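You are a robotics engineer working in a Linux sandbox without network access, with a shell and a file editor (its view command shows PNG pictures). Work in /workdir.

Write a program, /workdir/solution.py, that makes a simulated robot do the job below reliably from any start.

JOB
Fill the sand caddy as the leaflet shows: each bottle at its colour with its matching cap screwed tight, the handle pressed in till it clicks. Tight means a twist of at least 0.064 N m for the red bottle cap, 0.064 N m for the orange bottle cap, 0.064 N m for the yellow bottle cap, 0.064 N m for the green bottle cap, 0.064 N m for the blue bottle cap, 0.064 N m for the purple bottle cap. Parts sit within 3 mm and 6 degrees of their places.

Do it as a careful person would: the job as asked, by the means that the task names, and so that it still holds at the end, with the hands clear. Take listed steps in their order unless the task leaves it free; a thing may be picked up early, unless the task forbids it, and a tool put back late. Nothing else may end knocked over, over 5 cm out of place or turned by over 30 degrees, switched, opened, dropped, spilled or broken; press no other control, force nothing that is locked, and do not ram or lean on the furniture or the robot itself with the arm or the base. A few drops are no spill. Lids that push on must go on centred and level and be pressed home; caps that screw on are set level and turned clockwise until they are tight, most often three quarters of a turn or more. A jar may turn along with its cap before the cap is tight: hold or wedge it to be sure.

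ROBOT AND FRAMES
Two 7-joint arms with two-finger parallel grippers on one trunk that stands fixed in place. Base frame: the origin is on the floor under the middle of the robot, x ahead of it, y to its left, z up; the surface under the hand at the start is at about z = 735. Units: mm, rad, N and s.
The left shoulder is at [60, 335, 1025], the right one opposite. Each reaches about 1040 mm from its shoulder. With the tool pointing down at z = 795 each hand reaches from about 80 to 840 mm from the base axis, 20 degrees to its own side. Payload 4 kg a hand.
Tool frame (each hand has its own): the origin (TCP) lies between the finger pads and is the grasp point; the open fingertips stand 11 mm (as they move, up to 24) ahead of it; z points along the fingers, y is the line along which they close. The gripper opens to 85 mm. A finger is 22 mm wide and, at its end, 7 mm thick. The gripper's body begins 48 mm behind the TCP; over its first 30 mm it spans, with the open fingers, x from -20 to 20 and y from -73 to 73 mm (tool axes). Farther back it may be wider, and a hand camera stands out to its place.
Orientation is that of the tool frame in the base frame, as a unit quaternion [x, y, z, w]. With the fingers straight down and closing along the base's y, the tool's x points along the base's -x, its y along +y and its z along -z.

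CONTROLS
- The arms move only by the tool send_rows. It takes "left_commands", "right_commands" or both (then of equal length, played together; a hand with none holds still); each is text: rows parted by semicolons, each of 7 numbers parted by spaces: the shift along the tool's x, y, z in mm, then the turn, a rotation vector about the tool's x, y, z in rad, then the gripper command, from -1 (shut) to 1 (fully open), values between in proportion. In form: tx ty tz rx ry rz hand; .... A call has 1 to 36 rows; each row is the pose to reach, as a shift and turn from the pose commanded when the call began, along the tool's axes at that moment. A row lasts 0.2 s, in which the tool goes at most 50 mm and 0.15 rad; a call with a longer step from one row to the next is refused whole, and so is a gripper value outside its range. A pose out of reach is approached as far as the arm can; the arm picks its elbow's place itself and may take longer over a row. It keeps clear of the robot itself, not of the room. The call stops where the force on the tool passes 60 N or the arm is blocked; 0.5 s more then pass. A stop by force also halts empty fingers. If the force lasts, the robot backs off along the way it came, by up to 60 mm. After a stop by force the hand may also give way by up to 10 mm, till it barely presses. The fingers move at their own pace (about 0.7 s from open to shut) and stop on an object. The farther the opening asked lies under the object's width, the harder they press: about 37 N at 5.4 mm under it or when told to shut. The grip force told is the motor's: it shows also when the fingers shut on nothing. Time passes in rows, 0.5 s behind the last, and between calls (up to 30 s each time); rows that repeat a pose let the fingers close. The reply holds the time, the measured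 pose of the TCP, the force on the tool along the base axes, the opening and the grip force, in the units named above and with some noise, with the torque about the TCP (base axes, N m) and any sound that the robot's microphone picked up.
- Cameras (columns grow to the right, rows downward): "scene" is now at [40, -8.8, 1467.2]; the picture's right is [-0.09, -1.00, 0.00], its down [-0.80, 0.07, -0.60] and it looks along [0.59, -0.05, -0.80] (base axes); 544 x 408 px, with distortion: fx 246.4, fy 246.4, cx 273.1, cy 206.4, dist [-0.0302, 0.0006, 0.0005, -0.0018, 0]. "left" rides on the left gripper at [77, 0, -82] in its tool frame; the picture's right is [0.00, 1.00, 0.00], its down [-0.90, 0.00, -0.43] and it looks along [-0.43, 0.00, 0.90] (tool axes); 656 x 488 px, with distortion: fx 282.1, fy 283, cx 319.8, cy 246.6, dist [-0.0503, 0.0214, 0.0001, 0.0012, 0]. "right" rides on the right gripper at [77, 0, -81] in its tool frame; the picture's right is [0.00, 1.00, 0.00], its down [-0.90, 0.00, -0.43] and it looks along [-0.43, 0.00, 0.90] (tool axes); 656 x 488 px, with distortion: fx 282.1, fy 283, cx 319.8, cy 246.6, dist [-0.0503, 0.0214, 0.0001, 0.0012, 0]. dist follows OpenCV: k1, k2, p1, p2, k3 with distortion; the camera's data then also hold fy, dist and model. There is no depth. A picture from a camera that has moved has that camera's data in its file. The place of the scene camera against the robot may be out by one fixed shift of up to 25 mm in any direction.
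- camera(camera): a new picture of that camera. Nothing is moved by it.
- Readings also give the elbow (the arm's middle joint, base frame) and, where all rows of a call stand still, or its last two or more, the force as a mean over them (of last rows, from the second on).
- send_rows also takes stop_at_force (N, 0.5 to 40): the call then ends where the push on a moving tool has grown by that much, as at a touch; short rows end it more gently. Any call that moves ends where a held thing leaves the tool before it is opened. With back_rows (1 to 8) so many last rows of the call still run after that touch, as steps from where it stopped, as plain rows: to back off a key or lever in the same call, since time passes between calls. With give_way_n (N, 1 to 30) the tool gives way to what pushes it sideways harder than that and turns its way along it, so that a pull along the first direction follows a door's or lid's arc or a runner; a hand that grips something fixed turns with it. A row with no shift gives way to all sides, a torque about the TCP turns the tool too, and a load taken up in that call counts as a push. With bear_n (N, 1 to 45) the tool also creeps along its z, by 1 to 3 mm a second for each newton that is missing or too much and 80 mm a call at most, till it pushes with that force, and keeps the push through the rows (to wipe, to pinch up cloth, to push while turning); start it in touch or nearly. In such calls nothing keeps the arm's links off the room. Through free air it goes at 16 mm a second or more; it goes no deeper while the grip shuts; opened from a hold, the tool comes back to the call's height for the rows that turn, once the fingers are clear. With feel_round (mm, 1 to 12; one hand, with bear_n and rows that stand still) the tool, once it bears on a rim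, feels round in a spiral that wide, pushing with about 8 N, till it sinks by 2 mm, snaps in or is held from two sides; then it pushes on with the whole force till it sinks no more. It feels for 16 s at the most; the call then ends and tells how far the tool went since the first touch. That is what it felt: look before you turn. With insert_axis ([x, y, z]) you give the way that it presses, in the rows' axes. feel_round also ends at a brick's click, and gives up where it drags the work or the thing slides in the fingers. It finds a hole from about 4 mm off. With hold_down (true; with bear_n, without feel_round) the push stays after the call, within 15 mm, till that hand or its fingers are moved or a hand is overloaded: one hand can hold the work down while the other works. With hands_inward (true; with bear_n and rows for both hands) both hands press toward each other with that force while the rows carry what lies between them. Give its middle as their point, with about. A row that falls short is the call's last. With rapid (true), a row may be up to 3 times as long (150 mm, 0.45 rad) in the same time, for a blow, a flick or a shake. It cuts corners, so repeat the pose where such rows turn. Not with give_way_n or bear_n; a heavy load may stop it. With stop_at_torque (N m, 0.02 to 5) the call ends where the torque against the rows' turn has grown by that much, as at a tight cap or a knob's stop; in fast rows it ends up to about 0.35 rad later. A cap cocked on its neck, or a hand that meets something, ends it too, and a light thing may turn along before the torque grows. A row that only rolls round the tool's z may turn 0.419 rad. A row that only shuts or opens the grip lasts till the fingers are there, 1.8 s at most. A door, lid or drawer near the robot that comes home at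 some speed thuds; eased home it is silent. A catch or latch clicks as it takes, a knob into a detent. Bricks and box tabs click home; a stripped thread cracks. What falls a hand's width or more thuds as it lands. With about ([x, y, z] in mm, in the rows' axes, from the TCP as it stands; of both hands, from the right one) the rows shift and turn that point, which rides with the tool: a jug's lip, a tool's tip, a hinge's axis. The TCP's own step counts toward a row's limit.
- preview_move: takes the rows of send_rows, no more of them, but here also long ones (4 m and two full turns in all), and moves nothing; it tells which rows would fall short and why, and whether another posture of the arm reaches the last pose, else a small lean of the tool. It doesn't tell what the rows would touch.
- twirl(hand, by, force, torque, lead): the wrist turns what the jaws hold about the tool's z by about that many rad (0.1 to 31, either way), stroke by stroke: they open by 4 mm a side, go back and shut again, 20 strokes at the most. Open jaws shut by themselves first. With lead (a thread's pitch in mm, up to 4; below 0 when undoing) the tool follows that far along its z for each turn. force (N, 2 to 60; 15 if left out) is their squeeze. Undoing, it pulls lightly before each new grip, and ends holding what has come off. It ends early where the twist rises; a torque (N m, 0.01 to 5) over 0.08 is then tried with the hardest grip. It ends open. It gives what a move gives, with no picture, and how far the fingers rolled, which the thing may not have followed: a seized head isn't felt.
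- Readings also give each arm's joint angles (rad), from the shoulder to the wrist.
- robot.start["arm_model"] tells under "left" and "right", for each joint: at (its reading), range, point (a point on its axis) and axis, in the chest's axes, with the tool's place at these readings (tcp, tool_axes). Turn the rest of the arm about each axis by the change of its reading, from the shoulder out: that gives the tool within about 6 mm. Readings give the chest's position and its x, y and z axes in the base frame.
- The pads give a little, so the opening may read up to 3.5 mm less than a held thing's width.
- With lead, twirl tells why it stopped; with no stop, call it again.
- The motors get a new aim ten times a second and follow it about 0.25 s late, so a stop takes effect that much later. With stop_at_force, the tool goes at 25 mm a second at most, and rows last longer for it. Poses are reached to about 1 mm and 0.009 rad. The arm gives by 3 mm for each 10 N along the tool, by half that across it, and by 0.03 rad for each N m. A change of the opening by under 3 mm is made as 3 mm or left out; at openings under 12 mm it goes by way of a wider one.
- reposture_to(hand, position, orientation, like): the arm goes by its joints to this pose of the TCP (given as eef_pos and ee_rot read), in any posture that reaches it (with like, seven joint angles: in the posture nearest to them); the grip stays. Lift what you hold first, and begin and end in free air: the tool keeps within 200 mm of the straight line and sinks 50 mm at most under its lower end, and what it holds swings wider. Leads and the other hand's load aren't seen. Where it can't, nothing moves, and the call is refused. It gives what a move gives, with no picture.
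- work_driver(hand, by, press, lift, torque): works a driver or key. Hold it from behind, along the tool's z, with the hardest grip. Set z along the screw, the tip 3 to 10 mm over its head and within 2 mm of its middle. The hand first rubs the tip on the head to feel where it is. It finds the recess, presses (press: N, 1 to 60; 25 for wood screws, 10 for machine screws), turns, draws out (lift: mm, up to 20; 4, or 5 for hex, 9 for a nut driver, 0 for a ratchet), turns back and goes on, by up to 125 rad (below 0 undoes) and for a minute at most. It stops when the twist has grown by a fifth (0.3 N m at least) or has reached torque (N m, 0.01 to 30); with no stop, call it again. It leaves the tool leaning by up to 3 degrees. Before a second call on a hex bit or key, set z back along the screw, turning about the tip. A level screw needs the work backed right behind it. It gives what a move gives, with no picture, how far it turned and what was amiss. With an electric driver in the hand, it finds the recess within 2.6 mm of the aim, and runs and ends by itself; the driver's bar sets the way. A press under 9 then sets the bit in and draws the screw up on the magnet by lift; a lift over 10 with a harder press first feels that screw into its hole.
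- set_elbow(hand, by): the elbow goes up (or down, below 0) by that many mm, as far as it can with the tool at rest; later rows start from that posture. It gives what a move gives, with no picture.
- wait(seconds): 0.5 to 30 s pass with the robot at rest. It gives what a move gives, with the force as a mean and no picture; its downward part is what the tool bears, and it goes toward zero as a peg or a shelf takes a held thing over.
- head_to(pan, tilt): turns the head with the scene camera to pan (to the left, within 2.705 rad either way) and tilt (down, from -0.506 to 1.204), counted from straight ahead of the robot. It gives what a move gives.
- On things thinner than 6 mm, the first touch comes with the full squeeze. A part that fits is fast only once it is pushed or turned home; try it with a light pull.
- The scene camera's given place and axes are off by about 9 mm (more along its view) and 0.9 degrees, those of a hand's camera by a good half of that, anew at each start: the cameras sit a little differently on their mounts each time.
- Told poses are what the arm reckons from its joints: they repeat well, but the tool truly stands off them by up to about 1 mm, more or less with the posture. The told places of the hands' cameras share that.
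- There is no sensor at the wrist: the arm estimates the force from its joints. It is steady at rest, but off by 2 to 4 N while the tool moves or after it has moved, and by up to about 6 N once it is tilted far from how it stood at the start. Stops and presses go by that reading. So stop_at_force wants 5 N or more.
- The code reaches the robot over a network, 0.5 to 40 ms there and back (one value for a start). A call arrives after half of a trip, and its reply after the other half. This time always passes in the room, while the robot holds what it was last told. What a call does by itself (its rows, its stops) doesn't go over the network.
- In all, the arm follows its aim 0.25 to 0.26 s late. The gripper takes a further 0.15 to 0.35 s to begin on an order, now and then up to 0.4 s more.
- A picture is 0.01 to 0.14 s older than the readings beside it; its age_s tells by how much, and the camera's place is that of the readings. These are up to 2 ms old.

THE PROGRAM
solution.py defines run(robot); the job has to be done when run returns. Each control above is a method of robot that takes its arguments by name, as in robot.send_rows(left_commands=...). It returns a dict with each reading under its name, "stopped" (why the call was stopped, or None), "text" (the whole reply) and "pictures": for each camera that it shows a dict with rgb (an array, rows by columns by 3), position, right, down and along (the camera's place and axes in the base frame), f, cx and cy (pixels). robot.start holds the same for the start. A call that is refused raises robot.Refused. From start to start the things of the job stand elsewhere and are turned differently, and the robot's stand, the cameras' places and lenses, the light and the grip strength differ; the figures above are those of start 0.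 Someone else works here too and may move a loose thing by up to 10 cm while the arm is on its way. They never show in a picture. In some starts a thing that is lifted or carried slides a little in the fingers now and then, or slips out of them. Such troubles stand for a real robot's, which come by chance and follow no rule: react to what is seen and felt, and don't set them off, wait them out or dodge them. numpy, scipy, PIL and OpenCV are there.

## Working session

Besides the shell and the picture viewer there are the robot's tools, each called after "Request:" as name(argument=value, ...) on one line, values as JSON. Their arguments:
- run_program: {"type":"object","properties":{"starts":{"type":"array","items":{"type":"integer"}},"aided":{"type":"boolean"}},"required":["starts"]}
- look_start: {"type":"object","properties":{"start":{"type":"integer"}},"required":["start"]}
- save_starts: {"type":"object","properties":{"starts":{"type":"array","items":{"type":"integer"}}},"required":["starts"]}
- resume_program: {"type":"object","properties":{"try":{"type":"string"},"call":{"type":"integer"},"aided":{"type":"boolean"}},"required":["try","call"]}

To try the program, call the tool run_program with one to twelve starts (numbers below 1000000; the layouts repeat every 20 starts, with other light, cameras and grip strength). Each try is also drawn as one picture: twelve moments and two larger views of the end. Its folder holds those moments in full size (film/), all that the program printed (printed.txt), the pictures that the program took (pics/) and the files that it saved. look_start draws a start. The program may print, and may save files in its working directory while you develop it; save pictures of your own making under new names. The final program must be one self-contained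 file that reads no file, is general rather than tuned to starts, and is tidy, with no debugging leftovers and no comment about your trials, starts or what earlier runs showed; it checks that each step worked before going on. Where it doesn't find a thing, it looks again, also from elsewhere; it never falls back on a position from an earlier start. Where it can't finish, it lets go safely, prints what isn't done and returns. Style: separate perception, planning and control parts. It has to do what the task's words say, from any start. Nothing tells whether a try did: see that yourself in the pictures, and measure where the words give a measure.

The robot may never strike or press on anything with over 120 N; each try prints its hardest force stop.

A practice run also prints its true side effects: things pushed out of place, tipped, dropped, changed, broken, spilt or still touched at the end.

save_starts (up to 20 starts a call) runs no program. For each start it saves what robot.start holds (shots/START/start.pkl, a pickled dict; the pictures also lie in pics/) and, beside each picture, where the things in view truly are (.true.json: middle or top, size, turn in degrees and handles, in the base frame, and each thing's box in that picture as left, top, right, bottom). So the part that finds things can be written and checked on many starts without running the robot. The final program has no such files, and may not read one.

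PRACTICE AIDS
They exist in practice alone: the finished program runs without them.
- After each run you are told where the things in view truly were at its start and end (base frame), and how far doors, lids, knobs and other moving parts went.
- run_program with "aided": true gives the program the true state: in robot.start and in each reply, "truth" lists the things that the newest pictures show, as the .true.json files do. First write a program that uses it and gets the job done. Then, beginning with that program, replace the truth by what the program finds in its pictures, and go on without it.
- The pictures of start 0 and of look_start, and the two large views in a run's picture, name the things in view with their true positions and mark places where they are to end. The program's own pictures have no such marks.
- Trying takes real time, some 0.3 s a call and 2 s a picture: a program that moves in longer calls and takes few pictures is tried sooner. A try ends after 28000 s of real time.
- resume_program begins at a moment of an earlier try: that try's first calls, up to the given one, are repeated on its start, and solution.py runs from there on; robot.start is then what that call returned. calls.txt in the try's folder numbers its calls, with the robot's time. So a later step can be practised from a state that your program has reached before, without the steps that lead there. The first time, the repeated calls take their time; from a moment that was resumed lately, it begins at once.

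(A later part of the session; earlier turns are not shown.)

```bash
cd /workdir; cat src/c_view.py src/d_find.py
```

```text
# ======================================================================
# Perception
# ======================================================================

class Camera:
    """A hand camera: where it sits on the tool, and the gains that take out its colour cast."""

    def __init__(self):
        axes = np.array([[0, 1, 0], [-0.9023, 0, -0.4310], [-0.4310, 0, 0.9023]]).T
        self.nominal = pose((77, 0, -81.5), Rotation.from_matrix(axes).as_matrix())
        self.mount = self.nominal.copy()
        self.gains = np.ones(3, np.float32)

    def balance(self, views):
        """Take the brightest of the pale surfaces for neutral."""
        pixels = np.vstack([view.rgb[:280:4, ::4].reshape(-1, 3) for view in views]).astype(np.float32)
        pixels = pixels[(pixels.max(1) < 250) & (pixels.min(1) > 40)]
        self.gains = np.ones(3, np.float32)
        for paleness in (0.35, 0.2, 0.12):
            even = pixels * self.gains
            pale = pixels[np.ptp(even, axis=1) < paleness * even.max(1)]
            if len(pale) < 200:
                break
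            white = np.median(pale[pale.sum(1) >= np.percentile(pale.sum(1), 75)], axis=0)
            self.gains = (white.mean() / white).astype(np.float32)
        for view in views:
            view.image = None


class View:
    """One picture of a hand camera, with the pose and the opening of that hand."""

    def __init__(self, picture, camera, position, opening):
        self.rgb = picture["rgb"]
        self.camera = camera
        self.opening = opening
        self.lens = [picture[key] for key in ("f", "fy", "cx", "cy")] + list(picture["dist"])
        axes = Rotation.from_matrix(np.array([picture[key] for key in ("right", "down", "along")]).T)
        self.tool = pose(position, axes.as_matrix() @ camera.nominal[:3, :3].T)
        self.image = None
        self.free = None

    @property
    def frame(self):
        return self.tool @ self.camera.mount

    @property
    def eye(self):
        return self.frame[:3, 3]

    def project(self, points):
        """Pixel places of points; those behind or far beside the camera land off the picture."""
        fx, fy, cx, cy, k1, k2, p1, p2, k3 = self.lens
        frame = self.frame
        local = (points - frame[:3, 3]) @ frame[:3, :3]
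        depth = np.maximum(local[..., 2], 1.0)
        x, y = np.clip(local[..., 0] / depth, -1.6, 1.6), np.clip(local[..., 1] / depth, -1.6, 1.6)
        r2 = x * x + y * y
        stretch = 1 + r2 * (k1 + r2 * (k2 + r2 * k3))
        return np.stack([fx * (x * stretch + 2 * p1 * x * y + p2 * (r2 + 2 * x * x)) + cx,
                         fy * (y * stretch + 2 * p2 * x * y + p1 * (r2 + 2 * y * y)) + cy], -1)

    def smooth(self):
        """The picture with its cast and exposure evened out, and lightly smoothed."""
        if self.image is None:
            level = np.percentile(self.rgb[:280:4, ::4].max(2), 60)
            even = self.rgb * (self.camera.gains * np.float32(150 / max(level, 20)))
            self.image = cv2.GaussianBlur(even, (0, 0), 0.8)
        return self.image

    def open_area(self):
        """1 where the picture isn't taken up by the camera's own hand."""
        if self.free is None:
            self.free = np.zeros(self.rgb.shape[:2], np.uint8)
            self.free[2:-2, 2:-2] = 1
            for part in finger_parts(self.opening):
                spots = self.project(apply(self.tool, part)).round().astype(np.int32)
                cv2.fillConvexPoly(self.free, cv2.convexHull(spots), 0)
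            self.free = cv2.erode(self.free, np.ones((5, 5), np.uint8))
        return self.free

    def shows(self, points, screens=()):
        """Which points lie in the picture with nothing of the screens before them."""
        shown = sample(self.open_area(), self.project(points)[None], cv2.INTER_NEAREST)[0] > 0
        eye, middle = self.eye, points.mean(0)
        spread = np.linalg.norm(points - middle, axis=1).max()
        for shape, frame in screens:
            if segment_distance(apply(frame, shape.centre), eye, middle) < shape.radius + spread and shown.any():
                back = inverse(frame)
                nearer = points[shown] + 1.5 * unit(eye - points[shown])
                shown[shown] = ~shape.hides(apply(back, eye), apply(back, nearer), 0.5)
        return shown


def sample(image, spots, method=cv2.INTER_LINEAR):
    return cv2.remap(image, spots.astype(np.float32), None, method, borderMode=cv2.BORDER_CONSTANT)


def segment_distance(point, a, b):
    share = np.clip((point - a) @ (b - a) / max((b - a) @ (b - a), 1e-9), 0, 1)
    return np.linalg.norm(a + share * (b - a) - point)


class EdgeMatch:
    """A shape's edge points in one view, each paired with the likeliest picture edge within reach (mm)."""

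    def __init__(self, view, shape, frame, reach, screens=()):
        points, directions, lengths = shape.outline(apply(inverse(frame), view.eye))
        points, directions = apply(frame, points), directions @ frame[:3, :3].T
        shown = view.shows(points, screens) if len(points) else np.zeros(0, bool)
        self.points, directions, lengths = points[shown], directions[shown], lengths[shown]
        self.slopes = np.zeros((0, 3))
        self.misses = self.weights = self.contrast = self.spans = self.scales = np.zeros(0)
        if not shown.any():
            return
        spots = view.project(self.points)
        slopes = np.stack([view.project(self.points + 0.1 * axis) - spots for axis in (X, Y, Z)], -1) / 0.1
        tangents = np.einsum("nij,nj->ni", slopes, directions)
        self.spans = np.linalg.norm(tangents, axis=1) * lengths
        tangents = unit(tangents)
        normals = tangents[:, ::-1] * (-1, 1)
        self.slopes = np.einsum("ni,nij->nj", normals, slopes)
        self.scales = np.maximum(reach * np.linalg.norm(self.slopes, axis=1), 1.6)
        extent = min(np.ceil(self.scales.max()) + 1.5, 24)
        offsets = np.arange(-extent, extent + 0.1, 0.5)
        across = spots[:, None] + offsets[:, None] * normals[:, None]
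        strips = [sample(view.smooth(), across + side * tangents[:, None], cv2.INTER_CUBIC) for side in (-1.5, 0, 1.5)]
        profile = sum(strips) / 3
        level = 0.5 + profile[:, 1:-1].max(2) / 300
        steep = np.linalg.norm(profile[:, 2:] - profile[:, :-2], axis=2)
        askew = np.linalg.norm(strips[2] - strips[0], axis=2)[:, 1:-1] / 3
        clean = np.maximum(steep - askew, 0) / level
        clean *= sample(view.open_area(), across[:, 1:-1], cv2.INTER_NEAREST)
        peaks = (steep[:, 1:-1] >= steep[:, 2:]) & (steep[:, 1:-1] > steep[:, :-2])
        nearness = np.maximum(1 - (offsets[2:-2] / self.scales[:, None]) ** 2, 0)
        merit = peaks * np.sqrt(clean[:, 1:-1]) * nearness
        rows, best = np.arange(len(spots)), merit.argmax(1) + 1
        before, at, after = steep[rows, best - 1], steep[rows, best], steep[rows, best + 1]
        self.misses = offsets[best + 1] + np.clip(0.25 * (before - after) / np.minimum(before - 2 * at + after, -1e-6), -0.5, 0.5)
        self.contrast = np.where(merit.max(1) > 0, np.clip((clean[rows, best] - 1.0) / 5.0, 0, 1), 0)
        self.weights = self.contrast * np.minimum(self.spans, 8) / 8

    def motion(self, basis):
        """How each point's place across its edge changes with a shift along and a turn about the axes of basis."""
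        turning = np.cross(self.points - basis[:3, 3], self.slopes)
        return np.c_[self.slopes @ basis[:3, :3], turning @ basis[:3, :3]]

    def support(self):
        """The length of outline that lies on picture edges, and all of its length, in pixels."""
        tolerance = 0.9 + 0.4 * np.linalg.norm(self.slopes, axis=1)
        return (self.spans * self.contrast * np.exp(-(self.misses / tolerance) ** 2)).sum(), self.spans.sum()


def robust_step(slopes, matches, pull, spread):
    """The least-squares step that brings points on their edges, held back by a prior of the given spread."""
    misses, weights, scales = (np.concatenate([getattr(match, name) for match in matches])
                               for name in ("misses", "weights", "scales"))
    step = np.zeros(slopes.shape[1])
    for tolerance in (0.8, 0.5, 0.35):
        weight = weights / (1 + ((misses - slopes @ step) / (tolerance * scales)) ** 2) ** 2
        step = np.linalg.solve((slopes.T * weight) @ slopes + np.diag(spread ** -2.0),
                               (slopes.T * weight) @ misses - pull / spread ** 2)
    return step


def twist(step):
    return pose(step[:3], rot(step[3:6]))


def fit(shape, frame, views, spread, screens=(), reaches=(4, 2.5, 1.5, 1, 1), basis=None):
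    """Move a shape till its edges lie on those in the views.

    spread tells how free it is to shift along and turn about the axes of basis, by default
    the base's axes at the shape's middle.
    """
    basis = pose(apply(frame, shape.centre)) if basis is None else basis
    spread = np.maximum(np.array(spread, float), 1e-5)
    total = np.zeros(6)
    for reach in reaches:
        current = basis @ twist(total) @ inverse(basis) @ frame
        matches = [EdgeMatch(view, shape, current, reach, screens) for view in views]
        moved = basis @ shift(*total[:3])
        total += robust_step(np.vstack([match.motion(moved) for match in matches]), matches, total, spread)
    return basis @ twist(total) @ inverse(basis) @ frame


def calibrate(camera, views, shape, frames):
    """Find a camera's mount from views of one shape, whose pose in each was found with the mount as it was."""
    level = (20, 20, 12, 0.03, 0.03, 0.1)
    frames = [fit(shape, frame, [view], level, reaches=(6, 4, 3, 2, 1.5, 1)) for view, frame in zip(views, frames)]
    seen = [inverse(view.frame) @ frame for view, frame in zip(views, frames)]
    marks = shape.corners - shape.centre

    def unpack(values):
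        return camera.nominal @ twist(values[:6]), pose(values[6:9], rot(Z * values[9]))

    def errors(values):
        mount, frame = unpack(values)
        gaps = [apply(view.tool @ mount @ relative, marks) - apply(frame, marks) for view, relative in zip(views, seen)]
        prior = np.r_[values[:3] / 8, values[3:6] / 0.012, (values[8] - TABLE_Z) / 2]
        return np.r_[np.ravel(gaps), prior]

    first = np.r_[np.zeros(6), frames[0][:3, 3], heading(frames[0])]
    camera.mount, frame = unpack(least_squares(errors, first, loss="cauchy", x_scale=[1] * 3 + [0.01] * 3 + [1] * 3 + [0.01]).x)
    for view in views:
        view.free = None
    return frame


# Hue, its tolerance (degrees), and the ranges of saturation and brightness, in an evened-out picture.
PALETTE = {"red": (359, 13, (0.38, 1), (50, 255)), "orange": (20, 7, (0.6, 1), (60, 255)),
           "yellow": (46, 9, (0.45, 1), (60, 255)), "green": (130, 25, (0.28, 1), (40, 255)),
           "blue": (220, 16, (0.25, 1), (40, 255)), "purple": (272, 22, (0.25, 1), (40, 255)),
           "pink": (340, 11, (0.3, 0.7), (60, 255)), "teal": (172, 16, (0.27, 1), (30, 150)),
           "wood": (33, 10, (0.27, 0.58), (50, 255)), "white": (0, 1e4, (0, 0.13), (65, 255)),
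           "black": (0, 1e4, (0, 0.4), (0, 65))}
# Sand shows through glossy walls mixed with mirrored wood, so it is told by its direction from wood's chroma.
WOOD_CHROMA = (0.17, -0.3)
SAND_TINTS = {"red": 0.17, "orange": -0.63, "yellow": -1.42, "green": -2.7, "blue": 2.1, "purple": 1.22}


@functools.lru_cache(None)
def colour_table(colour):
    hue, tolerance, (dull, vivid), (dark, bright) = PALETTE[colour]
    level = np.arange(256)
    table = [np.exp(-(wrap(level * 360 / 256 - hue, 360) / tolerance) ** 4),
             np.clip(1 + np.minimum(level / 255 - dull, vivid - level / 255) / 0.1, 0, 1),
             np.clip(1 + np.minimum(level - dark, bright - level) / 20, 0, 1)]
    return np.array(table, np.float32).T.reshape(1, 256, 3).copy()


def to_hsv(image):
    dimmed = image * (255 / np.maximum(image.max(-1, keepdims=True), 255))
    return cv2.cvtColor(dimmed.clip(0, 255).astype(np.uint8), cv2.COLOR_RGB2HSV_FULL)


def likeness(hsv, colour):
    """How well each pixel fits the named colour, from 0 to 1."""
    if colour == "sand":
        return np.max([likeness(hsv, sand) for sand in POCKETS], axis=0)
    factors = cv2.LUT(hsv, colour_table(colour))
    return factors[..., 0] * factors[..., 1] * factors[..., 2]


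def seen_paint(view, frame, paint, screens):
    """The colours that a view shows at painted points, and how squarely it sees each."""
    points = apply(frame, paint[:, :3])
    facing = (unit(view.eye - points) * (paint[:, 3:] @ frame[:3, :3].T)).sum(1)
    shown = facing > 0.2
    if shown.any():
        shown[shown] = view.shows(points[shown], screens)
    if not shown.any():
        return np.zeros((0, 3), np.float32), np.zeros(0)
    return sample(view.smooth(), view.project(points[shown])[None])[0], facing[shown]


def evidence(shape, frame, views, screens=()):
    """How well the views bear out a pose, by edges and by colours (0 to 1 each), and how much outline they show (pixels)."""
    found, length = np.sum([EdgeMatch(view, shape, frame, 1.2, screens).support() for view in views], axis=0)
    fitting, count = 0.5, 1.0
    for view, (colour, paint) in itertools.product(views, shape.paint.items()):
        colours, weights = seen_paint(view, frame, paint[::1 + len(paint) // 80], [(shape, frame), *screens])
        if len(weights):
            weights = weights ** 2 * (1 + len(paint) // 80)
            fitting += likeness(to_hsv(colours[None]), colour)[0] @ weights
            count += weights.sum()
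    return found / (length + 20), fitting / count, length


def sand_votes(frame, views, screens=()):
    """For each colour, how much the walls of a bottle at this pose speak for it."""
    wall = np.array([(16.2, y, z, 1, 0, 0) for y in (-11, -5, 0, 5, 11) for z in range(22, 50, 5)], float)
    tints, weights = [np.zeros((0, 2))], [np.zeros(0)]
    for view, quarter in itertools.product(views, range(4)):
        colours, facing = seen_paint(view, frame @ turn(Z, quarter * np.pi / 2), wall, screens)
        colours = np.maximum(colours, 5)
        pale = (colours.min(1) > 95) & (np.ptp(colours, axis=1) < 0.2 * colours.max(1))
        tints.append(np.log(colours[:, ::2] / colours[:, 1:2]) - WOOD_CHROMA)
        weights.append(facing ** 3 * ~pale)
    tints, weights = np.vstack(tints), np.concatenate(weights)
    angles, strength = np.arctan2(tints[:, 1], tints[:, 0]), np.clip(np.linalg.norm(tints, axis=1) / 0.35, 0, 1) ** 2
    return {colour: (weights * strength) @ np.exp(-(wrap(angles - tint) / 0.45) ** 2) / (weights.sum() + 1)
            for colour, tint in SAND_TINTS.items()}


class Sweep:
    """Views laid onto level planes over a patch of the table, where shapes are looked for as seen from above."""

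    def __init__(self, views, middle, half, step=2.0):
        self.views, self.step = views, step
        self.grid = np.stack(np.meshgrid(*[np.arange(m - h, m + h, step) for m, h in zip(middle, half)]), -1)
        self.layers, self.tints = {}, {}

    def layer(self, level):
        """At one height: how edges run, as the mean over the views of a doubled angle's cosine and sine, and the views' colours."""
        if level not in self.layers:
            points = np.dstack([self.grid, np.full(self.grid.shape[:2], 4.0 * level)]).astype(np.float32)
            edges, count, pictures = np.zeros((*points.shape[:2], 2), np.float32), 0, []
            for view in self.views:
                spots = view.project(points)
                image = sample(view.smooth(), spots)
                shown = cv2.erode(sample(view.open_area(), spots, cv2.INTER_NEAREST), np.ones((3, 3), np.uint8))
                dx, dy = (cv2.Sobel(image, -1, *order, scale=1 / 8) for order in ((1, 0), (0, 1)))
                xx, yy, xy = (np.einsum("ijk,ijk->ij", a, b) for a, b in ((dx, dx), (dy, dy), (dx, dy)))
                edges += np.dstack([xx - yy, 2 * xy]) * (shown / (xx + yy + 60))[..., None]
                count = count + shown
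                pictures.append((to_hsv(image), shown))
            share = 1 / np.maximum(count, min(2.5, len(self.views))).astype(np.float32)
            self.layers[level] = cv2.split(cv2.GaussianBlur(edges * share[..., None], (0, 0), 0.7)), pictures, share
        return self.layers[level]

    def tint(self, level, colour):
        if (level, colour) not in self.tints:
            _, pictures, share = self.layer(level)
            self.tints[level, colour] = share * sum(likeness(hsv, colour) * shown for hsv, shown in pictures)
        return self.tints[level, colour]

    def response(self, points, layers, weights):
        """The weighted sum of layers, each read at a point's offset from every place of the grid."""
        rows, columns = self.grid.shape[:2]
        total = np.zeros((rows, columns), np.float32)
        for (x, y), layer, weight in zip(np.rint(points[:, :2] / self.step).astype(int).tolist(), layers, weights):
            if abs(x) < columns and abs(y) < rows and abs(weight) > 1e-3:
                part = total[max(0, -y):rows - max(0, y), max(0, -x):columns - max(0, x)]
                part += np.float32(weight) * layer[max(0, y):rows + min(0, y), max(0, x):columns + min(0, x)]
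        return total

    def search(self, shape, rest, period, count):
        """The best-fitting poses of a shape that rests as given and looks the same after a turn by period."""
        rest = shift(*-apply(rest, shape.centre)[:2]) @ rest
        points, directions, lengths = shape.outline(apply(inverse(rest), (0, 0, 4000)))
        points, directions = apply(rest, points), directions @ rest[:3, :3].T
        flat = np.flatnonzero((np.abs(directions[:, 2]) < 0.7) & (points[:, 2] > TABLE_Z - 1))
        flat = flat[np.argsort(np.arange(len(flat)) * 0.618 % 1)[:60]]
        points, lengths = points[flat], lengths[flat] / lengths[flat].sum()
        doubled = 2 * np.arctan2(directions[flat, 0], -directions[flat, 1])
        edges = [self.layer(round(z / 4))[0] for z in points[:, 2]]
        painted = [(colour, apply(rest, spot[:3]), (0.4 + rest[2, :3] @ spot[3:]) ** 2)
                   for colour, paint in shape.paint.items() for spot in paint if rest[2, :3] @ spot[3:] > -0.2]
        shares = np.cumsum([share for _, _, share in painted])
        painted = [painted[i] for i in np.searchsorted(shares, (np.arange(32) + 0.5) / 32 * shares[-1])]
        spots = np.array([spot for _, spot, _ in painted])
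        tints = [self.tint(round(spot[2] / 4), colour) for colour, spot, _ in painted]
        best, best_yaw = np.full(self.grid.shape[:2], -1.0), np.zeros(self.grid.shape[:2])
        span = np.linalg.norm(points[:, :2], axis=1).max()
        for yaw in np.linspace(0, period, max(1, int(period * span / (2.2 * self.step))), endpoint=False):
            turned = turn(Z, yaw)
            lined = sum(self.response(apply(turned, points), [edge[k] for edge in edges], lengths * wave(doubled + 2 * yaw))
                        for k, wave in enumerate((np.cos, np.sin)))
            score = (0.2 + np.maximum(lined, 0)) * (0.15 + self.response(apply(turned, spots), tints, [1 / 32] * 32))
            best_yaw[score > best] = yaw
            best = np.maximum(best, score)
        peaks = np.argwhere(best >= cv2.dilate(best, np.ones((7, 7), np.uint8)))
        peaks = sorted(map(tuple, peaks), key=lambda peak: -best[peak])[:count]
        return [(best[peak], shift(*self.grid[peak]) @ turn(Z, best_yaw[peak]) @ rest) for peak in peaks]


LEVEL = (10, 10, 0, 0, 0, 0.1)
LOOSE = (8, 8, 5, 0.15, 0.15, 0.2)


def proposals(sweep, shape, rests, floors, others, tries, spread):
    """Likely poses of a shape in a sweep, each fitted to the views and rated, the best first."""
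    peaks = [peak for floor in floors for rotation, period in rests
             for peak in sweep.search(shape, shift(z=floor) @ shape.resting(rotation), period, 10 + tries)]
    peaks = sorted((peak for peak in peaks if overlap(shape, peak[1], others) < 0.4), key=lambda peak: -peak[0])
    rated, sure = [], []
    for score, frame in peaks:
        if len(rated) == tries or score < 0.3 * peaks[0][0]:
            break
        if overlap(shape, frame, sure) < 0.3:
            for _ in range(2):
                frame = fit(shape, frame, sweep.views, spread, others, sweep.step * np.array([2.4, 1.8, 1.3, 0.9, 0.6, 0.5]))
                edges, colours, _ = evidence(shape, frame, sweep.views, others)
                if not 0.2 < edges * colours < 0.56:
                    break
            rated.append((edges * colours * (overlap(shape, frame, others) < 0.33), frame))
            if rated[-1][0] > 0.56:
                sure.append((shape, frame))
    return sorted(rated, key=lambda entry: -entry[0])
```

```bash
cd /workdir; cat src/e_scene.py src/f_kin.py src/h_arm.py
```

```text
class Scene:
    """Where all things are, as far as the pictures have shown."""

    def __init__(self):
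        shape = bottle_shape()
        self.bottles = [Bottle(colour, shape) for colour in POCKETS]
        self.caps = [Cap(bottle) for bottle in self.bottles]
        self.tools = [stick("brush", brush_shape(), 24, 86, 62, 6.8), stick("spoon", spoon_shape(), 2, 52, 76, 6), funnel()]
        self.handle = handle()
        self.parts = self.bottles + self.caps + self.tools + [self.handle]
        self.caddy = Thing("caddy", caddy_shape(), any_heading(np.eye(4)))
        self.leaflet = Thing("leaflet", leaflet_shape(), [(turn(Z, -1), 2)])
        self.parts_board = Thing("parts board", parts_board_shape(), any_heading(np.eye(4)))
        self.bottle_board = Thing("bottle board", bottle_board_shape(), [(np.eye(4), np.pi)])
        self.fixtures = [self.leaflet, self.parts_board, self.bottle_board]
        self.carried = None

    def others(self, *but):
        """Shapes and poses of all things that are known, but for these and the one in a hand."""
        return [(thing.shape, thing.frame) for thing in [self.caddy] + self.fixtures + self.parts
                if thing.frame is not None and thing not in but and thing is not self.carried]

    def skyline(self):
        """How high a part may reach whose place is not known, or that has been moved unseen."""
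        unsure = [part for part in self.parts if part.frame is None] + self.bottles[:1]
        return RACK_FLOOR + max(part.shape.corners[:, 2].max() for part in unsure)

    def contents(self):
        return [part for part in self.parts if part.placed]

    def move_caddy(self, frame):
        if self.caddy.frame is not None:
            for part in self.contents():
                part.frame = frame @ inverse(self.caddy.frame) @ part.frame
        self.caddy.frame = frame

    def rate(self, thing, frame, views, screens=()):
        edges, colours, length = evidence(thing.shape, frame, views, self.others(thing) + list(screens))
        return edges * colours, length

    def find_large(self, thing, views, screens=()):
        """Look for the caddy or a fixture all over the table; tells whether it was found."""
        others = self.others(thing, *self.contents()) + list(screens)
        rated = proposals(Sweep(views, (640, 0), (400, 520), 5.0), thing.shape, thing.rests, [TABLE_Z], others, 4, LEVEL)
        if not rated or rated[0][0] < (0.4 if thing is self.caddy else 0.33):
            return False
        frame = fit(thing.shape, rated[0][1], views, LEVEL, others)
        if thing is self.caddy:
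            self.move_caddy(frame)
        else:
            thing.frame = frame
        return True

    def refit_fixtures(self, views):
        for thing in self.fixtures:
            if thing.frame is not None:
                thing.frame = fit(thing.shape, thing.frame, views, (1, 1, 0, 0, 0, 0.01), self.others(thing))

    def track_caddy(self, view, screens=()):
        """Follow the caddy in a close view; tells whether it is still about where it was."""
        for reaches in ((3, 2, 1.2, 0.8), (14, 10, 7, 5, 3, 2, 1.2, 0.8)):
            before = self.caddy.frame
            self.move_caddy(fit(self.caddy.shape, before, [view], LEVEL, self.others(self.caddy) + list(screens), reaches))
            if evidence(self.caddy.shape, self.caddy.frame, [view], self.others(self.caddy) + list(screens))[0] > 0.55:
                return True
            self.move_caddy(before)
        return False

    def settle(self, thing, frame, views, spread):
        """Fit a thing that is nearly plumb as plumb."""
        if tilt(frame) < 0.07 and thing not in self.tools[:2]:
            middle = shift(*apply(frame, thing.shape.centre))
            frame = middle @ pose(rotation=swing(frame[:3, 2], Z * np.sign(frame[2, 2]))) @ inverse(middle) @ frame
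            spread = (*spread[:3], 0, 0, spread[5])
        return fit(thing.shape, frame, views, spread, self.others(thing), (2.5, 1.5, 1, 0.8))

    def track(self, thing, views):
        """Follow a part in new views. It counts as lost if they show its place without it; tells whether it was seen."""
        spread = (3, 3, 0.4, 0.01, 0.01, 0.1) if len(views) == 1 else (3, 3, 2, 0.05, 0.05, 0.1)
        frame = fit(thing.shape, thing.frame, views, spread, self.others(thing), (5, 3.5))
        frame = self.settle(thing, frame, views, spread)
        rating, length = self.rate(thing, frame, views)
        if length < 60:
            return False
        if rating < 0.3:
            thing.lose()
            return False
        thing.move_to(frame)
        return True

    def update(self, views, spot, wanted, floors):
        """Check the loose parts that the views show, and look around a spot for those of the wanted that are lost.

        Returns places that merit a closer look.
        """
        for part in self.parts:
            if part.frame is not None and not part.placed and np.abs(part.frame[:2, 3] - spot[:2]).max() < 130:
                self.track(part, views)
        sweep, hints = Sweep(views, spot[:2], (200, 190)), []
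        lost = [part for part in wanted if part.frame is None]
        for part in lost:
            if not isinstance(part, Bottle):
                small = isinstance(part, Cap)
                rated = proposals(sweep, part.shape, part.rests, floors if small else (*floors, RACK_FLOOR), self.others(),
                                  4 if small else 8, LOOSE)
                if rated and rated[0][0] > 0.45:
                    part.move_to(self.settle(part, rated[0][1], views, LOOSE))
                elif rated and rated[0][0] > 0.2:
                    hints.append((part, apply(rated[0][1], part.shape.centre)))
        bottles = [part for part in lost if isinstance(part, Bottle)]
        if bottles:
            shape, free = bottles[0].shape, list(bottles)
            for rating, frame in proposals(sweep, shape, bottles[0].rests, floors, self.others(), 8 + 2 * len(free), LOOSE):
                if free and rating > 0.2 and overlap(shape, frame, self.others()) < 0.2:
                    if rating > 0.36:
                        free[-1].frame = self.settle(free[-1], frame, views, LOOSE)
                        free.pop().votes = None
                    else:
                        hints.append((free[-1], apply(frame, shape.centre)))
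            self.name_bottles(views)
        return hints

    def name_bottles(self, views):
        """Share out the loose bottles that are known among the colours still to be placed."""
        loose = [bottle for bottle in self.bottles if not bottle.placed and bottle is not self.carried]
        seen = [(bottle.frame, bottle.votes or sand_votes(bottle.frame, views, self.others(bottle)))
                for bottle in loose if bottle.frame is not None]
        table = np.array([[votes[bottle.colour] for bottle in loose] for _, votes in seen]).reshape(-1, len(loose))
        for bottle in loose:
            bottle.frame = bottle.votes = None
        for row, column in zip(*linear_sum_assignment(table, maximize=True)):
            loose[column].frame, loose[column].votes = seen[row]

    def in_hand(self, thing, held, view, screens=()):
        """The pose in the tool's frame of a held thing, which may have slid or turned between the pads."""
        screens = self.others(thing) + list(screens)
        pinch = view.tool @ shift(z=12)

        def attempt(frame, spread, reaches):
            frame = fit(thing.shape, frame, [view], spread, screens, reaches, pinch)
            edges, colours, _ = evidence(thing.shape, frame, [view], screens)
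            return edges * (0.5 + colours), frame

        rating, frame = attempt(view.tool @ held, (1.5, 0.7, 0.7, 0.008, 0.02, 0.008), (2.5, 1.5, 1, 0.7))
        down = unit(-view.tool[2, :3] * (1, 0, 1))
        slid = [attempt(pinch @ shift(*down * slide) @ turn(Y, angle) @ inverse(pinch) @ view.tool @ held,
                        (4, 0.7, 4, 0.008, 0.15, 0.008), (4, 3, 2, 1.3, 1, 0.7))
                for slide, angle in ((0, 0), (5, 0), (11, 0), (2, 0.15), (2, -0.15), (2, 0.35), (2, -0.35))]
        better, other = max(slid, key=lambda entry: entry[0])
        if better > 1.12 * rating:
            rating, frame = better, other
        return inverse(view.tool) @ frame, rating


# ======================================================================
# Planning
# ======================================================================

class Kinematics:
    """One arm's joints, from the model that the robot gives at the start."""

    SLACK = 12.0

    def __init__(self, start, side):
        model = start["arm_model"][side]
        chest = pose(start["chest position"], np.array(start["chest axes"]).T)
        self.zero = np.array(model["at"])
        self.limits = np.array(model["range"]).T
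        self.points = apply(chest, model["point"])
        self.axes = unit(np.array(model["axis"]) @ chest[:3, :3].T)
        self.tool = chest @ pose(model["tcp"], Rotation.from_matrix(np.array(model["tool_axes"]).T).as_matrix())
        self.shoulder = self.points[1]
        self.reach = sum(np.linalg.norm(self.points[a] - self.points[a + 2]) for a in (1, 3))
        self.hand_length = np.linalg.norm(self.tool[:3, 3] - self.points[5])

    def forward(self, joints):
        """The tool's pose, and each joint's place and axis."""
        frame, points, axes = np.eye(4), [], []
        for point, axis, angle in zip(self.points, self.axes, joints - self.zero):
            points.append(frame[:3, :3] @ point + frame[:3, 3])
            axes.append(frame[:3, :3] @ axis)
            rotation = rot(axis * angle)
            frame = frame @ pose(point - rotation @ point, rotation)
        return frame @ self.tool, np.array(points), np.array(axes)

    def wrist(self, tool):
        return tool[:3, 3] - self.hand_length * tool[:3, 2]

    def slack(self, tool):
        """How much farther the arm could stretch at this pose."""
        return self.reach - np.linalg.norm(self.wrist(tool) - self.shoulder)

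    def eased(self, tool):
        """The pose itself or, where the arm's reach ends, the same leaning about the TCP toward the shoulder."""
        for _ in range(12):
            lack = self.SLACK - self.slack(tool)
            if lack < 0.1:
                break
            axis = unit(np.cross(self.shoulder - tool[:3, 3], tool[:3, 2]))
            tool = pose(tool[:3, 3], rot(axis * min(0.1, lack / self.hand_length)) @ tool[:3, :3])
        return tool

    def solve(self, tool):
        """Joint angles with the elbow up for a pose, or None where it is out of comfortable reach."""
        if self.slack(tool) < self.SLACK - 1:
            return None
        way = self.wrist(tool) - self.shoulder
        joints = np.array([0.0, 0.7, 0.0, 1.2, 0.0, 1.2, 0.0])
        seen = self.forward(joints)[1][5] - self.shoulder
        joints[0] = self.axes[0, 2] * wrap(np.arctan2(way[1], way[0]) - np.arctan2(seen[1], seen[0]))
        reached, _, axes = self.forward(joints)
        joints[6] = rotvec(tool @ inverse(reached)) @ axes[6]
        free = [0, 1, 3, 4, 5, 6]
        for _ in range(40):
            reached, points, axes = self.forward(joints)
            error = np.r_[(tool[:3, 3] - reached[:3, 3]) / 300, cv2.Rodrigues(tool[:3, :3] @ reached[:3, :3].T)[0][:, 0]]
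            if np.abs(error).max() < 1e-3:
                joints = wrap(joints)
                margin = np.array([0.1, 0.1, 0.1, 0.1, 0.3, 0.1, 0.3])
                inside = (joints > self.limits[0] + margin) & (joints < self.limits[1] - margin)
                return joints if inside.all() else None
            jacobian = np.c_[np.cross(axes, reached[:3, 3] - points) / 300, axes][free].T
            step = np.linalg.solve(jacobian.T @ jacobian + 1e-4 * np.eye(6), jacobian.T @ error)
            joints[free] += step * min(1.0, 0.5 / np.abs(step).max())
        return None


# ======================================================================
# Control
# ======================================================================

class Setback(Exception):
    """A step did not go as planned; it can be tried again."""


class Arm:
    """One arm with its gripper and camera. aim is the pose last commanded; hold is its hold on the part it carries."""

    def __init__(self, robot, side):
        self.robot, self.side = robot, side
        self.sign = 1 if side == "left" else -1
        self.kinematics = Kinematics(robot.start, side)
        self.camera = Camera()
        self.reading = robot.start
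        self.aim = self.measured()
        self.home = plumb_tool((330, 400 * self.sign, 1000), 0)
        self.opening = 85.0
        self.part = self.hold = None
        self.sounds = []

    def read(self, name):
        return self.reading[f"{self.side}_{name}"]

    def measured(self):
        return pose(self.read("eef_pos"), Rotation.from_quat(self.read("ee_rot")).as_matrix())

    def miss(self, tool):
        return float(np.linalg.norm(self.measured()[:3, 3] - tool[:3, 3]))

    def load(self, tool):
        return [(self.part.shape, tool @ inverse(self.hold.tool))] if self.part else []

    def body(self, tool):
        """Shapes and poses of the hand and of what it carries, with the tool at this pose."""
        return [(hand_shape(2 * round(max(self.opening, self.read("width")) / 2)), tool)] + self.load(tool)

    def grips(self, width):
        return max(2.0, width - 4.5) < self.read("width") < width + 6

    def look(self):
        picture = self.robot.camera(camera=self.side)["pictures"][self.side]
        return View(picture, self.camera, self.read("eef_pos"), self.read("width"))

    def send(self, path, **options):
        """Go through poses, one a row; returns why the arm stopped short, or None."""
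        for first in range(0, len(path), 30):
            poses = [self.kinematics.eased(tool) for tool in path[first:first + 30]]
            steps = [inverse(self.aim) @ tool for tool in poses]
            rows = ";".join(" ".join(f"{value:.4f}" for value in (*step[:3, 3], *rotvec(step), self.opening / 42.5 - 1))
                            for step in steps)
            self.reading = self.robot.send_rows(**{f"{self.side}_commands": rows}, **options)
            self.sounds.append(self.reading.get("heard") or "")
            pressing = np.linalg.norm(self.read("ft_force")) > 8
            self.aim = blend(poses[-1], self.measured(), 1.0 if self.reading["stopped"] else 0.0 if pressing else 0.5)
            if self.part and not self.grips(self.hold.width):
                raise Setback(f"the {self.part.name} left the {self.side} hand")
            if self.reading["stopped"]:
                return self.reading["stopped"]
        return None

    def go(self, path):
        """Follow a path through free air, in rows as long as they may be."""
        rows, last = [], self.aim
        dense = [step for a, b in zip([self.aim] + path, path) for step in straight(a, b, 12, 0.04)]
        for tool, following in zip(dense, dense[1:]):
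            step = inverse(last) @ following
            if np.linalg.norm(step[:3, 3]) > 42 or np.linalg.norm(rotvec(step)) > 0.125:
                rows.append(tool)
                last = tool
        stopped = self.send(rows + dense[-1:])
        if not stopped and self.miss(path[-1]) > 4 and np.linalg.norm(self.read("ft_force")) < 5:
            self.aim = self.measured()
            stopped = self.send(straight(self.aim, path[-1], 10), stop_at_force=8)
        if stopped or self.miss(path[-1]) > 4:
            raise Setback(f"the {self.side} arm did not get there: {stopped or 'it fell short'}")

    def feel(self, target, force, step=5.0):
        """Go straight to a pose, but only as far as a touch; returns how many mm it stayed short."""
        self.send(straight(self.aim, target, step, 0.03), stop_at_force=force)
        return self.miss(target)

    def grip(self, opening):
        self.opening = opening
        self.send([self.aim])

    def release(self, opening):
        self.part = self.hold = None
        self.grip(opening)

    def straighten(self, tool):
        """Go to a pose in free air with the elbow up, if the arm's posture is far from that."""
        joints = self.kinematics.solve(tool)
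        if joints is not None and np.abs(joints - self.read("joint angles")).max() > 0.6:
            self.reading = self.robot.reposture_to(hand=self.side, position=tool[:3, 3].tolist(), like=joints.tolist(),
                                                   orientation=Rotation.from_matrix(tool[:3, :3]).as_quat().tolist())
            self.aim = self.measured()

    def twirl(self, angle, **options):
        """Turn what is between the jaws; returns how far the fingers rolled, and whether the twist ended it."""
        self.reading = self.robot.twirl(hand=self.side, by=angle, **options)
        self.aim, self.opening = self.measured(), self.read("width")
        return abs(self.reading["fingers rolled"]), "twist" in (self.reading["stopped"] or "")
```

```bash
cd /workdir; cat src/g_plan.py
```

```text
class Obstacles:
    """Shapes that a moving shape has to keep clear of, above a floor."""

    def __init__(self, items, floor=TABLE_Z):
        self.floor = floor
        self.solids = [(solid, inverse(frame)) for shape, frame in items for solid in shape.solids]
        corners = [apply(frame, solid.corners) for shape, frame in items for solid in shape.solids]
        self.low = np.array([points.min(0) for points in corners]).reshape(-1, 3)
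        self.high = np.array([points.max(0) for points in corners]).reshape(-1, 3)

    def gap(self, shape, frame, limit=16.0):
        """The least distance to them, up to limit; below zero where the shape cuts into one."""
        points = apply(frame, shape.hull)
        gap = min(limit, points[:, 2].min() - self.floor)
        close = (self.low < points.max(0) + limit).all(1) & (self.high > points.min(0) - limit).all(1)
        x, y, z = points.T.copy()
        for index in np.flatnonzero(close):
            low, high = self.low[index] - limit, self.high[index] + limit
            near = (z < high[2]) & (z > low[2]) & (x > low[0]) & (x < high[0]) & (y > low[1]) & (y < high[1])
            if near.any():
                solid, back = self.solids[index]
                gap = min(gap, solid.distance(apply(back, points[near])).min())
        return gap


STANDOFF = 65.0
MAX_LEAN = 0.9
CADDY_REACH = 685.0

# Where a hand grips or lets go, how far it is open there, and how poor a choice that is.
Stance = collections.namedtuple("Stance", "cost arm tool opening")
# A thing changing hands: its pose in the room, and how the second hand takes it.
Relay = collections.namedtuple("Relay", "cost frame stance hold")


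def plumb_tool(position, bearing):
    """The tool pointing down, with its camera toward the bearing."""
    return pose(position, rot(Z * bearing) @ np.diag([1.0, -1.0, -1.0]))


def lean_of(tool):
    return angle_between(tool[:3, 2], -Z)


def straight(start, end, step, twist_step=0.13):
    """Poses from start (left out) to end, no farther apart than the steps."""
    count = max(np.linalg.norm(end[:3, 3] - start[:3, 3]) / step, np.linalg.norm(rotvec(inverse(start) @ end)) / twist_step)
    count = max(1, int(np.ceil(count)))
    return [blend(start, end, k / count) for k in range(1, count + 1)]


def cheapest(options, evaluate):
    """The best outcome among options that begin with a lower bound of their cost; None if none works out."""
    best = None
    for option in sorted(options, key=lambda option: option[0]):
        if best is not None and option[0] >= best[0]:
            break
        outcome = evaluate(*option)
        if outcome is not None and (best is None or outcome[0] < best[0]):
            best = outcome
    return best


class Planner:
    """Chooses grips, places, viewpoints and routes for the scene as it is known."""

    def __init__(self, scene, arms):
        self.scene, self.arms = scene, arms
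        self.flank = Shape([Solid(block((-400, 400), (-150, 150), (0, 130)), spacing=100)])

    def partner(self, arm):
        return self.arms[arm is self.arms[0]]

    def flanks(self):
        """The room beside the boards, where other things stand that are not looked at."""
        boards = ((self.scene.bottle_board, 85), (self.scene.parts_board, 100))
        return [(self.flank, shift(board.frame[0, 3], board.frame[1, 3] + np.sign(board.frame[1, 3]) * (half + 230), TABLE_Z))
                for board, half in boards if board.frame is not None]

    def stance(self, cost, arm, tool, width, obstacles):
        """How a hand best opens round a width at this pose, coming along its axis and leaving upward; None if it can't."""
        joints = arm.kinematics.solve(tool)
        if joints is None:
            return None
        shut = hand_shape(round(width))
        if obstacles.gap(shut, tool) < 0.8:
            return None
        rising = min(obstacles.gap(shut, shift(z=height) @ tool) for height in (9, 22, 40))
        options = []
        for play in (9, 6, 3.5):
            opening = 2 * round(max(width / 2 + play, 8))
            hand = hand_shape(opening)
            gap = min(rising, *(obstacles.gap(hand, tool @ shift(z=-back)) for back in (8, 20, 40, STANDOFF)))
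            if min(gap, obstacles.gap(hand, tool)) > 0.8:
                options.append((0.8 * max(0, 1 - gap / 10) ** 2 + 0.04 * (9 - play), opening))
            if gap > 9:
                break
        if not options:
            return None
        tightness, opening = min(options)
        cost += tightness + 0.04 * abs(joints[6]) + 0.01 * max(0, 45 - arm.kinematics.slack(tool))
        cost += min(1.5, -0.03 * Obstacles(self.flanks(), 0).gap(hand_shape(opening), tool, 0))
        return Stance(cost, arm, tool, opening)

    def placing(self, arm, part, hold):
        """The best stance for setting a part, so held, in its place."""
        tools = [self.scene.caddy.frame @ part.goal @ twin @ hold.tool for twin in part.twins]
        if lean_of(tools[0]) > MAX_LEAN:
            return None
        obstacles = Obstacles(self.scene.others(part))
        return cheapest([(1.2 * lean_of(tool) + 0.04 * self.awkwardness(arm, tool), tool) for tool in tools],
                        lambda cost, tool: self.stance(cost, arm, tool, hold.width, obstacles))

    @staticmethod
    def awkwardness(arm, tool):
        """How far the camera is turned from pointing away from the shoulder."""
        return angle_between(tool[:3, 0] * (1, 1, 0), (tool[:3, 3] - arm.kinematics.shoulder) * (1, 1, 0))

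    def relay(self, giver, part, hold):
        """The best way for the other hand to take a part over, from straight above its top."""
        taker, options = self.partner(giver), []
        for second in part.holds:
            if lean_of(second.tool) < 0.25 and angle_between(hold.tool[:3, 2], second.tool[:3, 2]) > 0.7:
                options += [(second.cost + lean_of(second.tool), second._replace(tool=twin @ second.tool))
                            for twin in part.twins[::max(1, len(part.twins) // 4)]]

        def evaluate(cost, second):
            opening = 2 * round(second.width / 2 + 8)
            gap = min(Obstacles([(hand_shape(round(still.width)), still.tool)], -np.inf).gap(
                hand_shape(2 * round(moving.width / 2 + 8)), moving.tool @ shift(z=-back))
                for still, moving in ((hold, second), (second, hold)) for back in (0, 12, 30))
            placing = self.placing(taker, part, second) if gap > 3 else None
            frame = self.meeting(giver, part, hold, second) if placing else None
            if frame is None:
                return None
            cost += placing.cost + 0.05 * max(0, 10 - gap)
            return Relay(cost, frame, Stance(0, taker, frame @ second.tool, opening), second)

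        return cheapest(options, evaluate)

    def meeting(self, giver, part, first, second):
        """A pose for a part, low over the table's front, at which both hands can have these holds on it."""
        a, b = first.tool[:3, 2], second.tool[:3, 2]
        across = unit(a - b)
        middle = unit(a + b) if np.linalg.norm(a + b) > 0.2 else unit(np.cross(across, first.tool[:3, 1]))
        local = np.array([across, middle, np.cross(across, middle)])
        obstacles = Obstacles(self.scene.others(part))
        hands = ((giver, first), (self.partner(giver), second))
        for z, x, roll, yaw in itertools.product((810, 860, 920, 980), (420, 360, 480), (0, -0.5, 0.5, 3.14), (0, 0.4, -0.4)):
            world = rot(Z * yaw) @ rot(Y * roll) @ np.array([-giver.sign * Y, -Z, giver.sign * X]).T
            frame = pose((x, 0, z), world @ local) @ shift(*-part.shape.centre)
            if all(lean_of(frame @ hold.tool) < 1.65 and obstacles.gap(hand_shape(60), tool) > 15 and
                   arm.kinematics.solve(tool) is not None
                   for arm, hold in hands for tool in (frame @ hold.tool, frame @ hold.tool @ shift(z=-STANDOFF))):
                if obstacles.gap(part.shape, frame) > 15:
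                    return frame
        return None

    def picking(self, part):
        """The best stance and hold for taking a part up, counting what it then takes to set it in place."""
        obstacles, options, onward = Obstacles(self.scene.others(part)), [], {}
        for arm, (index, hold), twin in itertools.product(self.arms, enumerate(part.holds), part.twins):
            tool = part.frame @ twin @ hold.tool
            if lean_of(tool) < MAX_LEAN and arm.kinematics.slack(tool) > 10:
                cost = hold.cost + 1.2 * lean_of(tool) + 0.04 * self.awkwardness(arm, tool) + 0.2 * (arm.sign * tool[1, 3] < 0)
                options.append((cost + min(1.2 * lean_of(hold.tool), 1.0), cost, arm, index, tool))

        def evaluate(_, cost, arm, index, tool):
            hold = part.holds[index]
            stance = self.stance(cost, arm, tool, hold.width, obstacles)
            if stance is None:
                return None
            if (arm, index) not in onward:
                onward[arm, index] = self.carrying_on(arm, part, hold)[0]
            return stance.cost + onward[arm, index], stance, hold

        best = cheapest(options, evaluate)
        return best and best[1:]

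    def carrying_on(self, arm, part, hold):
        """What to do with a held part, and at what cost: set it in (a Stance), hand it over (a Relay) or lay it down (None)."""
        options = [(5.0, None)]
        placing = self.placing(arm, part, hold)
        if placing:
            options.append((placing.cost, placing))
        if not placing or placing.cost > 1.0:
            relay = self.relay(arm, part, hold)
            if relay:
                options.append((1.0 + relay.cost, relay))
        return min(options, key=lambda option: option[0])

    def laying_down(self, arm, part, hold):
        """A stance for laying a held part on a free spot in front, the way it lay before."""
        rotation = min((rest for rest, _ in part.rests), key=lambda rest: abs(rest[2, 2] - part.frame[2, 2]))
        twin = max(part.twins, key=lambda twin: (rotation @ twin)[2, :3] @ part.frame[2, :3])
        rest = part.shape.resting(rotation @ twin)
        rest = shift(*-apply(rest, part.shape.centre)[:2], TABLE_Z) @ rest
        obstacles, room = Obstacles(self.scene.others(part)), Obstacles(self.scene.others(part), 0)
        frames = [shift(x, y) @ turn(Z, k * np.pi / 4) @ rest
                  for x in range(340, 600, 40) for y in range(-280, 281, 40) for k in range(8)]
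        return cheapest([(np.hypot(frame[0, 3] - 420, frame[1, 3] - 80 * arm.sign) / 500 +
                          0.1 * self.awkwardness(arm, frame @ hold.tool), frame) for frame in frames],
                        lambda cost, frame: None if room.gap(part.shape, frame, 45) < 40 else
                        self.stance(cost, arm, shift(z=1) @ frame @ hold.tool, hold.width, obstacles))

    def caddy_in_reach(self, frame, margin=0.0):
        places = apply(frame, [(x, y, 0) for x, y in POCKETS.values()])
        return all(np.linalg.norm((places - arm.kinematics.shoulder)[:, :2], axis=1).max() < CADDY_REACH - margin
                   for arm in self.arms)

    def sliding(self):
        """How to draw the caddy into both arms' reach: a stance, the width gripped and the caddy's new pose."""
        caddy, contents = self.scene.caddy, self.scene.contents()
        around = Obstacles(self.scene.others(caddy, *contents), 0)
        leeway = min(4.0, around.gap(caddy.shape, caddy.frame) - 0.5)
        seated = [part for part in contents if isinstance(part, Bottle)]
        grips = [(part.frame @ twin @ part.holds[0].tool, 34) for part in seated for twin in part.twins]
        grips += [(caddy.frame @ shift(x, y) @ plumb_tool((0, 0, CADDY_TOP + 12), bearing), 30.4)
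                  for x in (-33, 33) for y in (-52, 52) for bearing in (np.pi / 2, -np.pi / 2)
                  if not any(abs(part.goal[0, 3] - x) < 40 and part.goal[1, 3] == y for part in seated)]
        hindrances = Obstacles(self.scene.others(caddy, *seated))

        def evaluate(cost, goal):
            way = straight(caddy.frame, goal, 12, 0.1)
            if around.gap(caddy.shape, goal) < 12 or any(around.gap(caddy.shape, frame) < leeway for frame in way):
                return None
            for arm, (tool, width) in sorted(itertools.product(self.arms, grips), key=lambda pair: self.awkwardness(
                    pair[0], pair[1][0]) - pair[0].kinematics.slack(pair[1][0]) / 40):
                carried = [frame @ inverse(caddy.frame) @ tool for frame in [caddy.frame] + way]
                if all(arm.kinematics.solve(step) is not None for step in (tool, carried[-1])):
                    if all(hindrances.gap(hand_shape(42), step) > 5 for step in carried):
                        return cost, Stance(0, arm, tool, width + 11.6), width, goal
            return None

        goals = [shift(x, y) @ caddy.frame @ turn(Z, angle)
                 for x in range(0, -340, -20) for y in range(-200, 201, 20) for angle in (0, 0.3, -0.3)]
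        best = cheapest([(np.linalg.norm((goal - caddy.frame)[:2] * (200, 200, 0, 1)), goal) for goal in goals
                         if goal[0, 3] > 400 and self.caddy_in_reach(goal, 12)], evaluate)
        return best and best[1:]

    def viewpoint(self, arm, spot, radius, eye):
        """A tool pose that has the camera at eye, or as near as it can get, with a disc round the spot well in view."""
        obstacles = Obstacles(self.scene.others() + self.flanks(), self.scene.skyline())
        disc = np.vstack([spot, spot + ring(radius, count=8), spot + ring(radius / 2, count=4)])
        inward = unit((arm.kinematics.shoulder - eye) * (1, 1, 0))
        options = []
        for retreat, lean, bearing in itertools.product((0, 40, 80, 130, 200), (0, 0.25, 0.5), np.arange(12) * np.pi / 6):
            for toward in (inward, unit((eye - spot) * (1, 1, 0)))[:2 if lean else 1]:
                tool = pose(rotation=rot(np.cross(Z, toward) * lean)) @ plumb_tool((0, 0, 0), bearing)
                tool[:3, 3] = eye + retreat * inward - tool[:3, :3] @ arm.camera.mount[:3, 3]
                if arm.kinematics.slack(tool) > 20:
                    x, y, z = apply(inverse(tool @ arm.camera.mount), disc).T
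                    seen = (np.abs(x) < z) & (y > -0.8 * z) & ((y < 0.18 * z) | ((np.abs(x) < 0.3 * z) & (y < 0.5 * z)))
                    swivel = np.linalg.norm(rotvec(inverse(arm.aim) @ tool))
                    options.append((retreat / 300 + 0.3 * lean + 0.03 * swivel - seen.mean() - 0.3 * seen[0], tool))
        best = cheapest(options, lambda cost, tool: (cost, tool) if arm.kinematics.solve(tool) is not None and
                        all(obstacles.gap(shape, frame, 25) > 22 for shape, frame in arm.body(tool)) else None)

    @staticmethod
    def rising(arm, tool, height):
        """Poses from this one straight up to a height."""
        higher = straight(tool, shift(z=height - tool[2, 3]) @ tool, 20) if height > tool[2, 3] + 1 else []
        return [arm.kinematics.eased(step) for step in [tool] + higher]

    def route(self, arm, target):
        """The lowest free way for a hand and its load to a pose: up, across by its joints, and down. None if there is none."""
        partner = self.partner(arm)
        known = self.scene.others() + partner.body(partner.aim)

        def gap(tool):
            return min(obstacles.gap(shape, frame) for shape, frame in arm.body(tool))

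        def lowest(tool):
            return min(apply(frame, shape.corners)[:, 2].min() for shape, frame in arm.body(tool))

        floor = self.scene.skyline() + 5 if np.linalg.norm((target - arm.aim)[:2, 3]) > 25 else TABLE_Z
        for obstacles in (Obstacles(known + self.flanks()), Obstacles(known)):
            margins = [min(6, gap(tool) - 1.5) for tool in (arm.aim, arm.kinematics.eased(target))]
            for height in (0, 860, 885, 910, 935, 965, 1000, 1050, 1100):
                up, down = self.rising(arm, arm.aim, height), self.rising(arm, target, height)
                first, last = arm.kinematics.solve(up[-1]), arm.kinematics.solve(down[-1])
                if first is None or last is None:
                    continue
                count = int(np.abs(last - first).max() / 0.03 + np.linalg.norm(up[-1] - down[-1]) / 15) + 2
                across = [arm.kinematics.forward(joints)[0] for joints in np.linspace(first, last, count)]
                legs = ((across[::2], 12), (up, margins[0]), (down, margins[1]))
                if min(map(lowest, across)) > floor and all(gap(tool) > margin for leg, margin in legs for tool in leg):
                    return up, across, down[::-1]
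        return None
```

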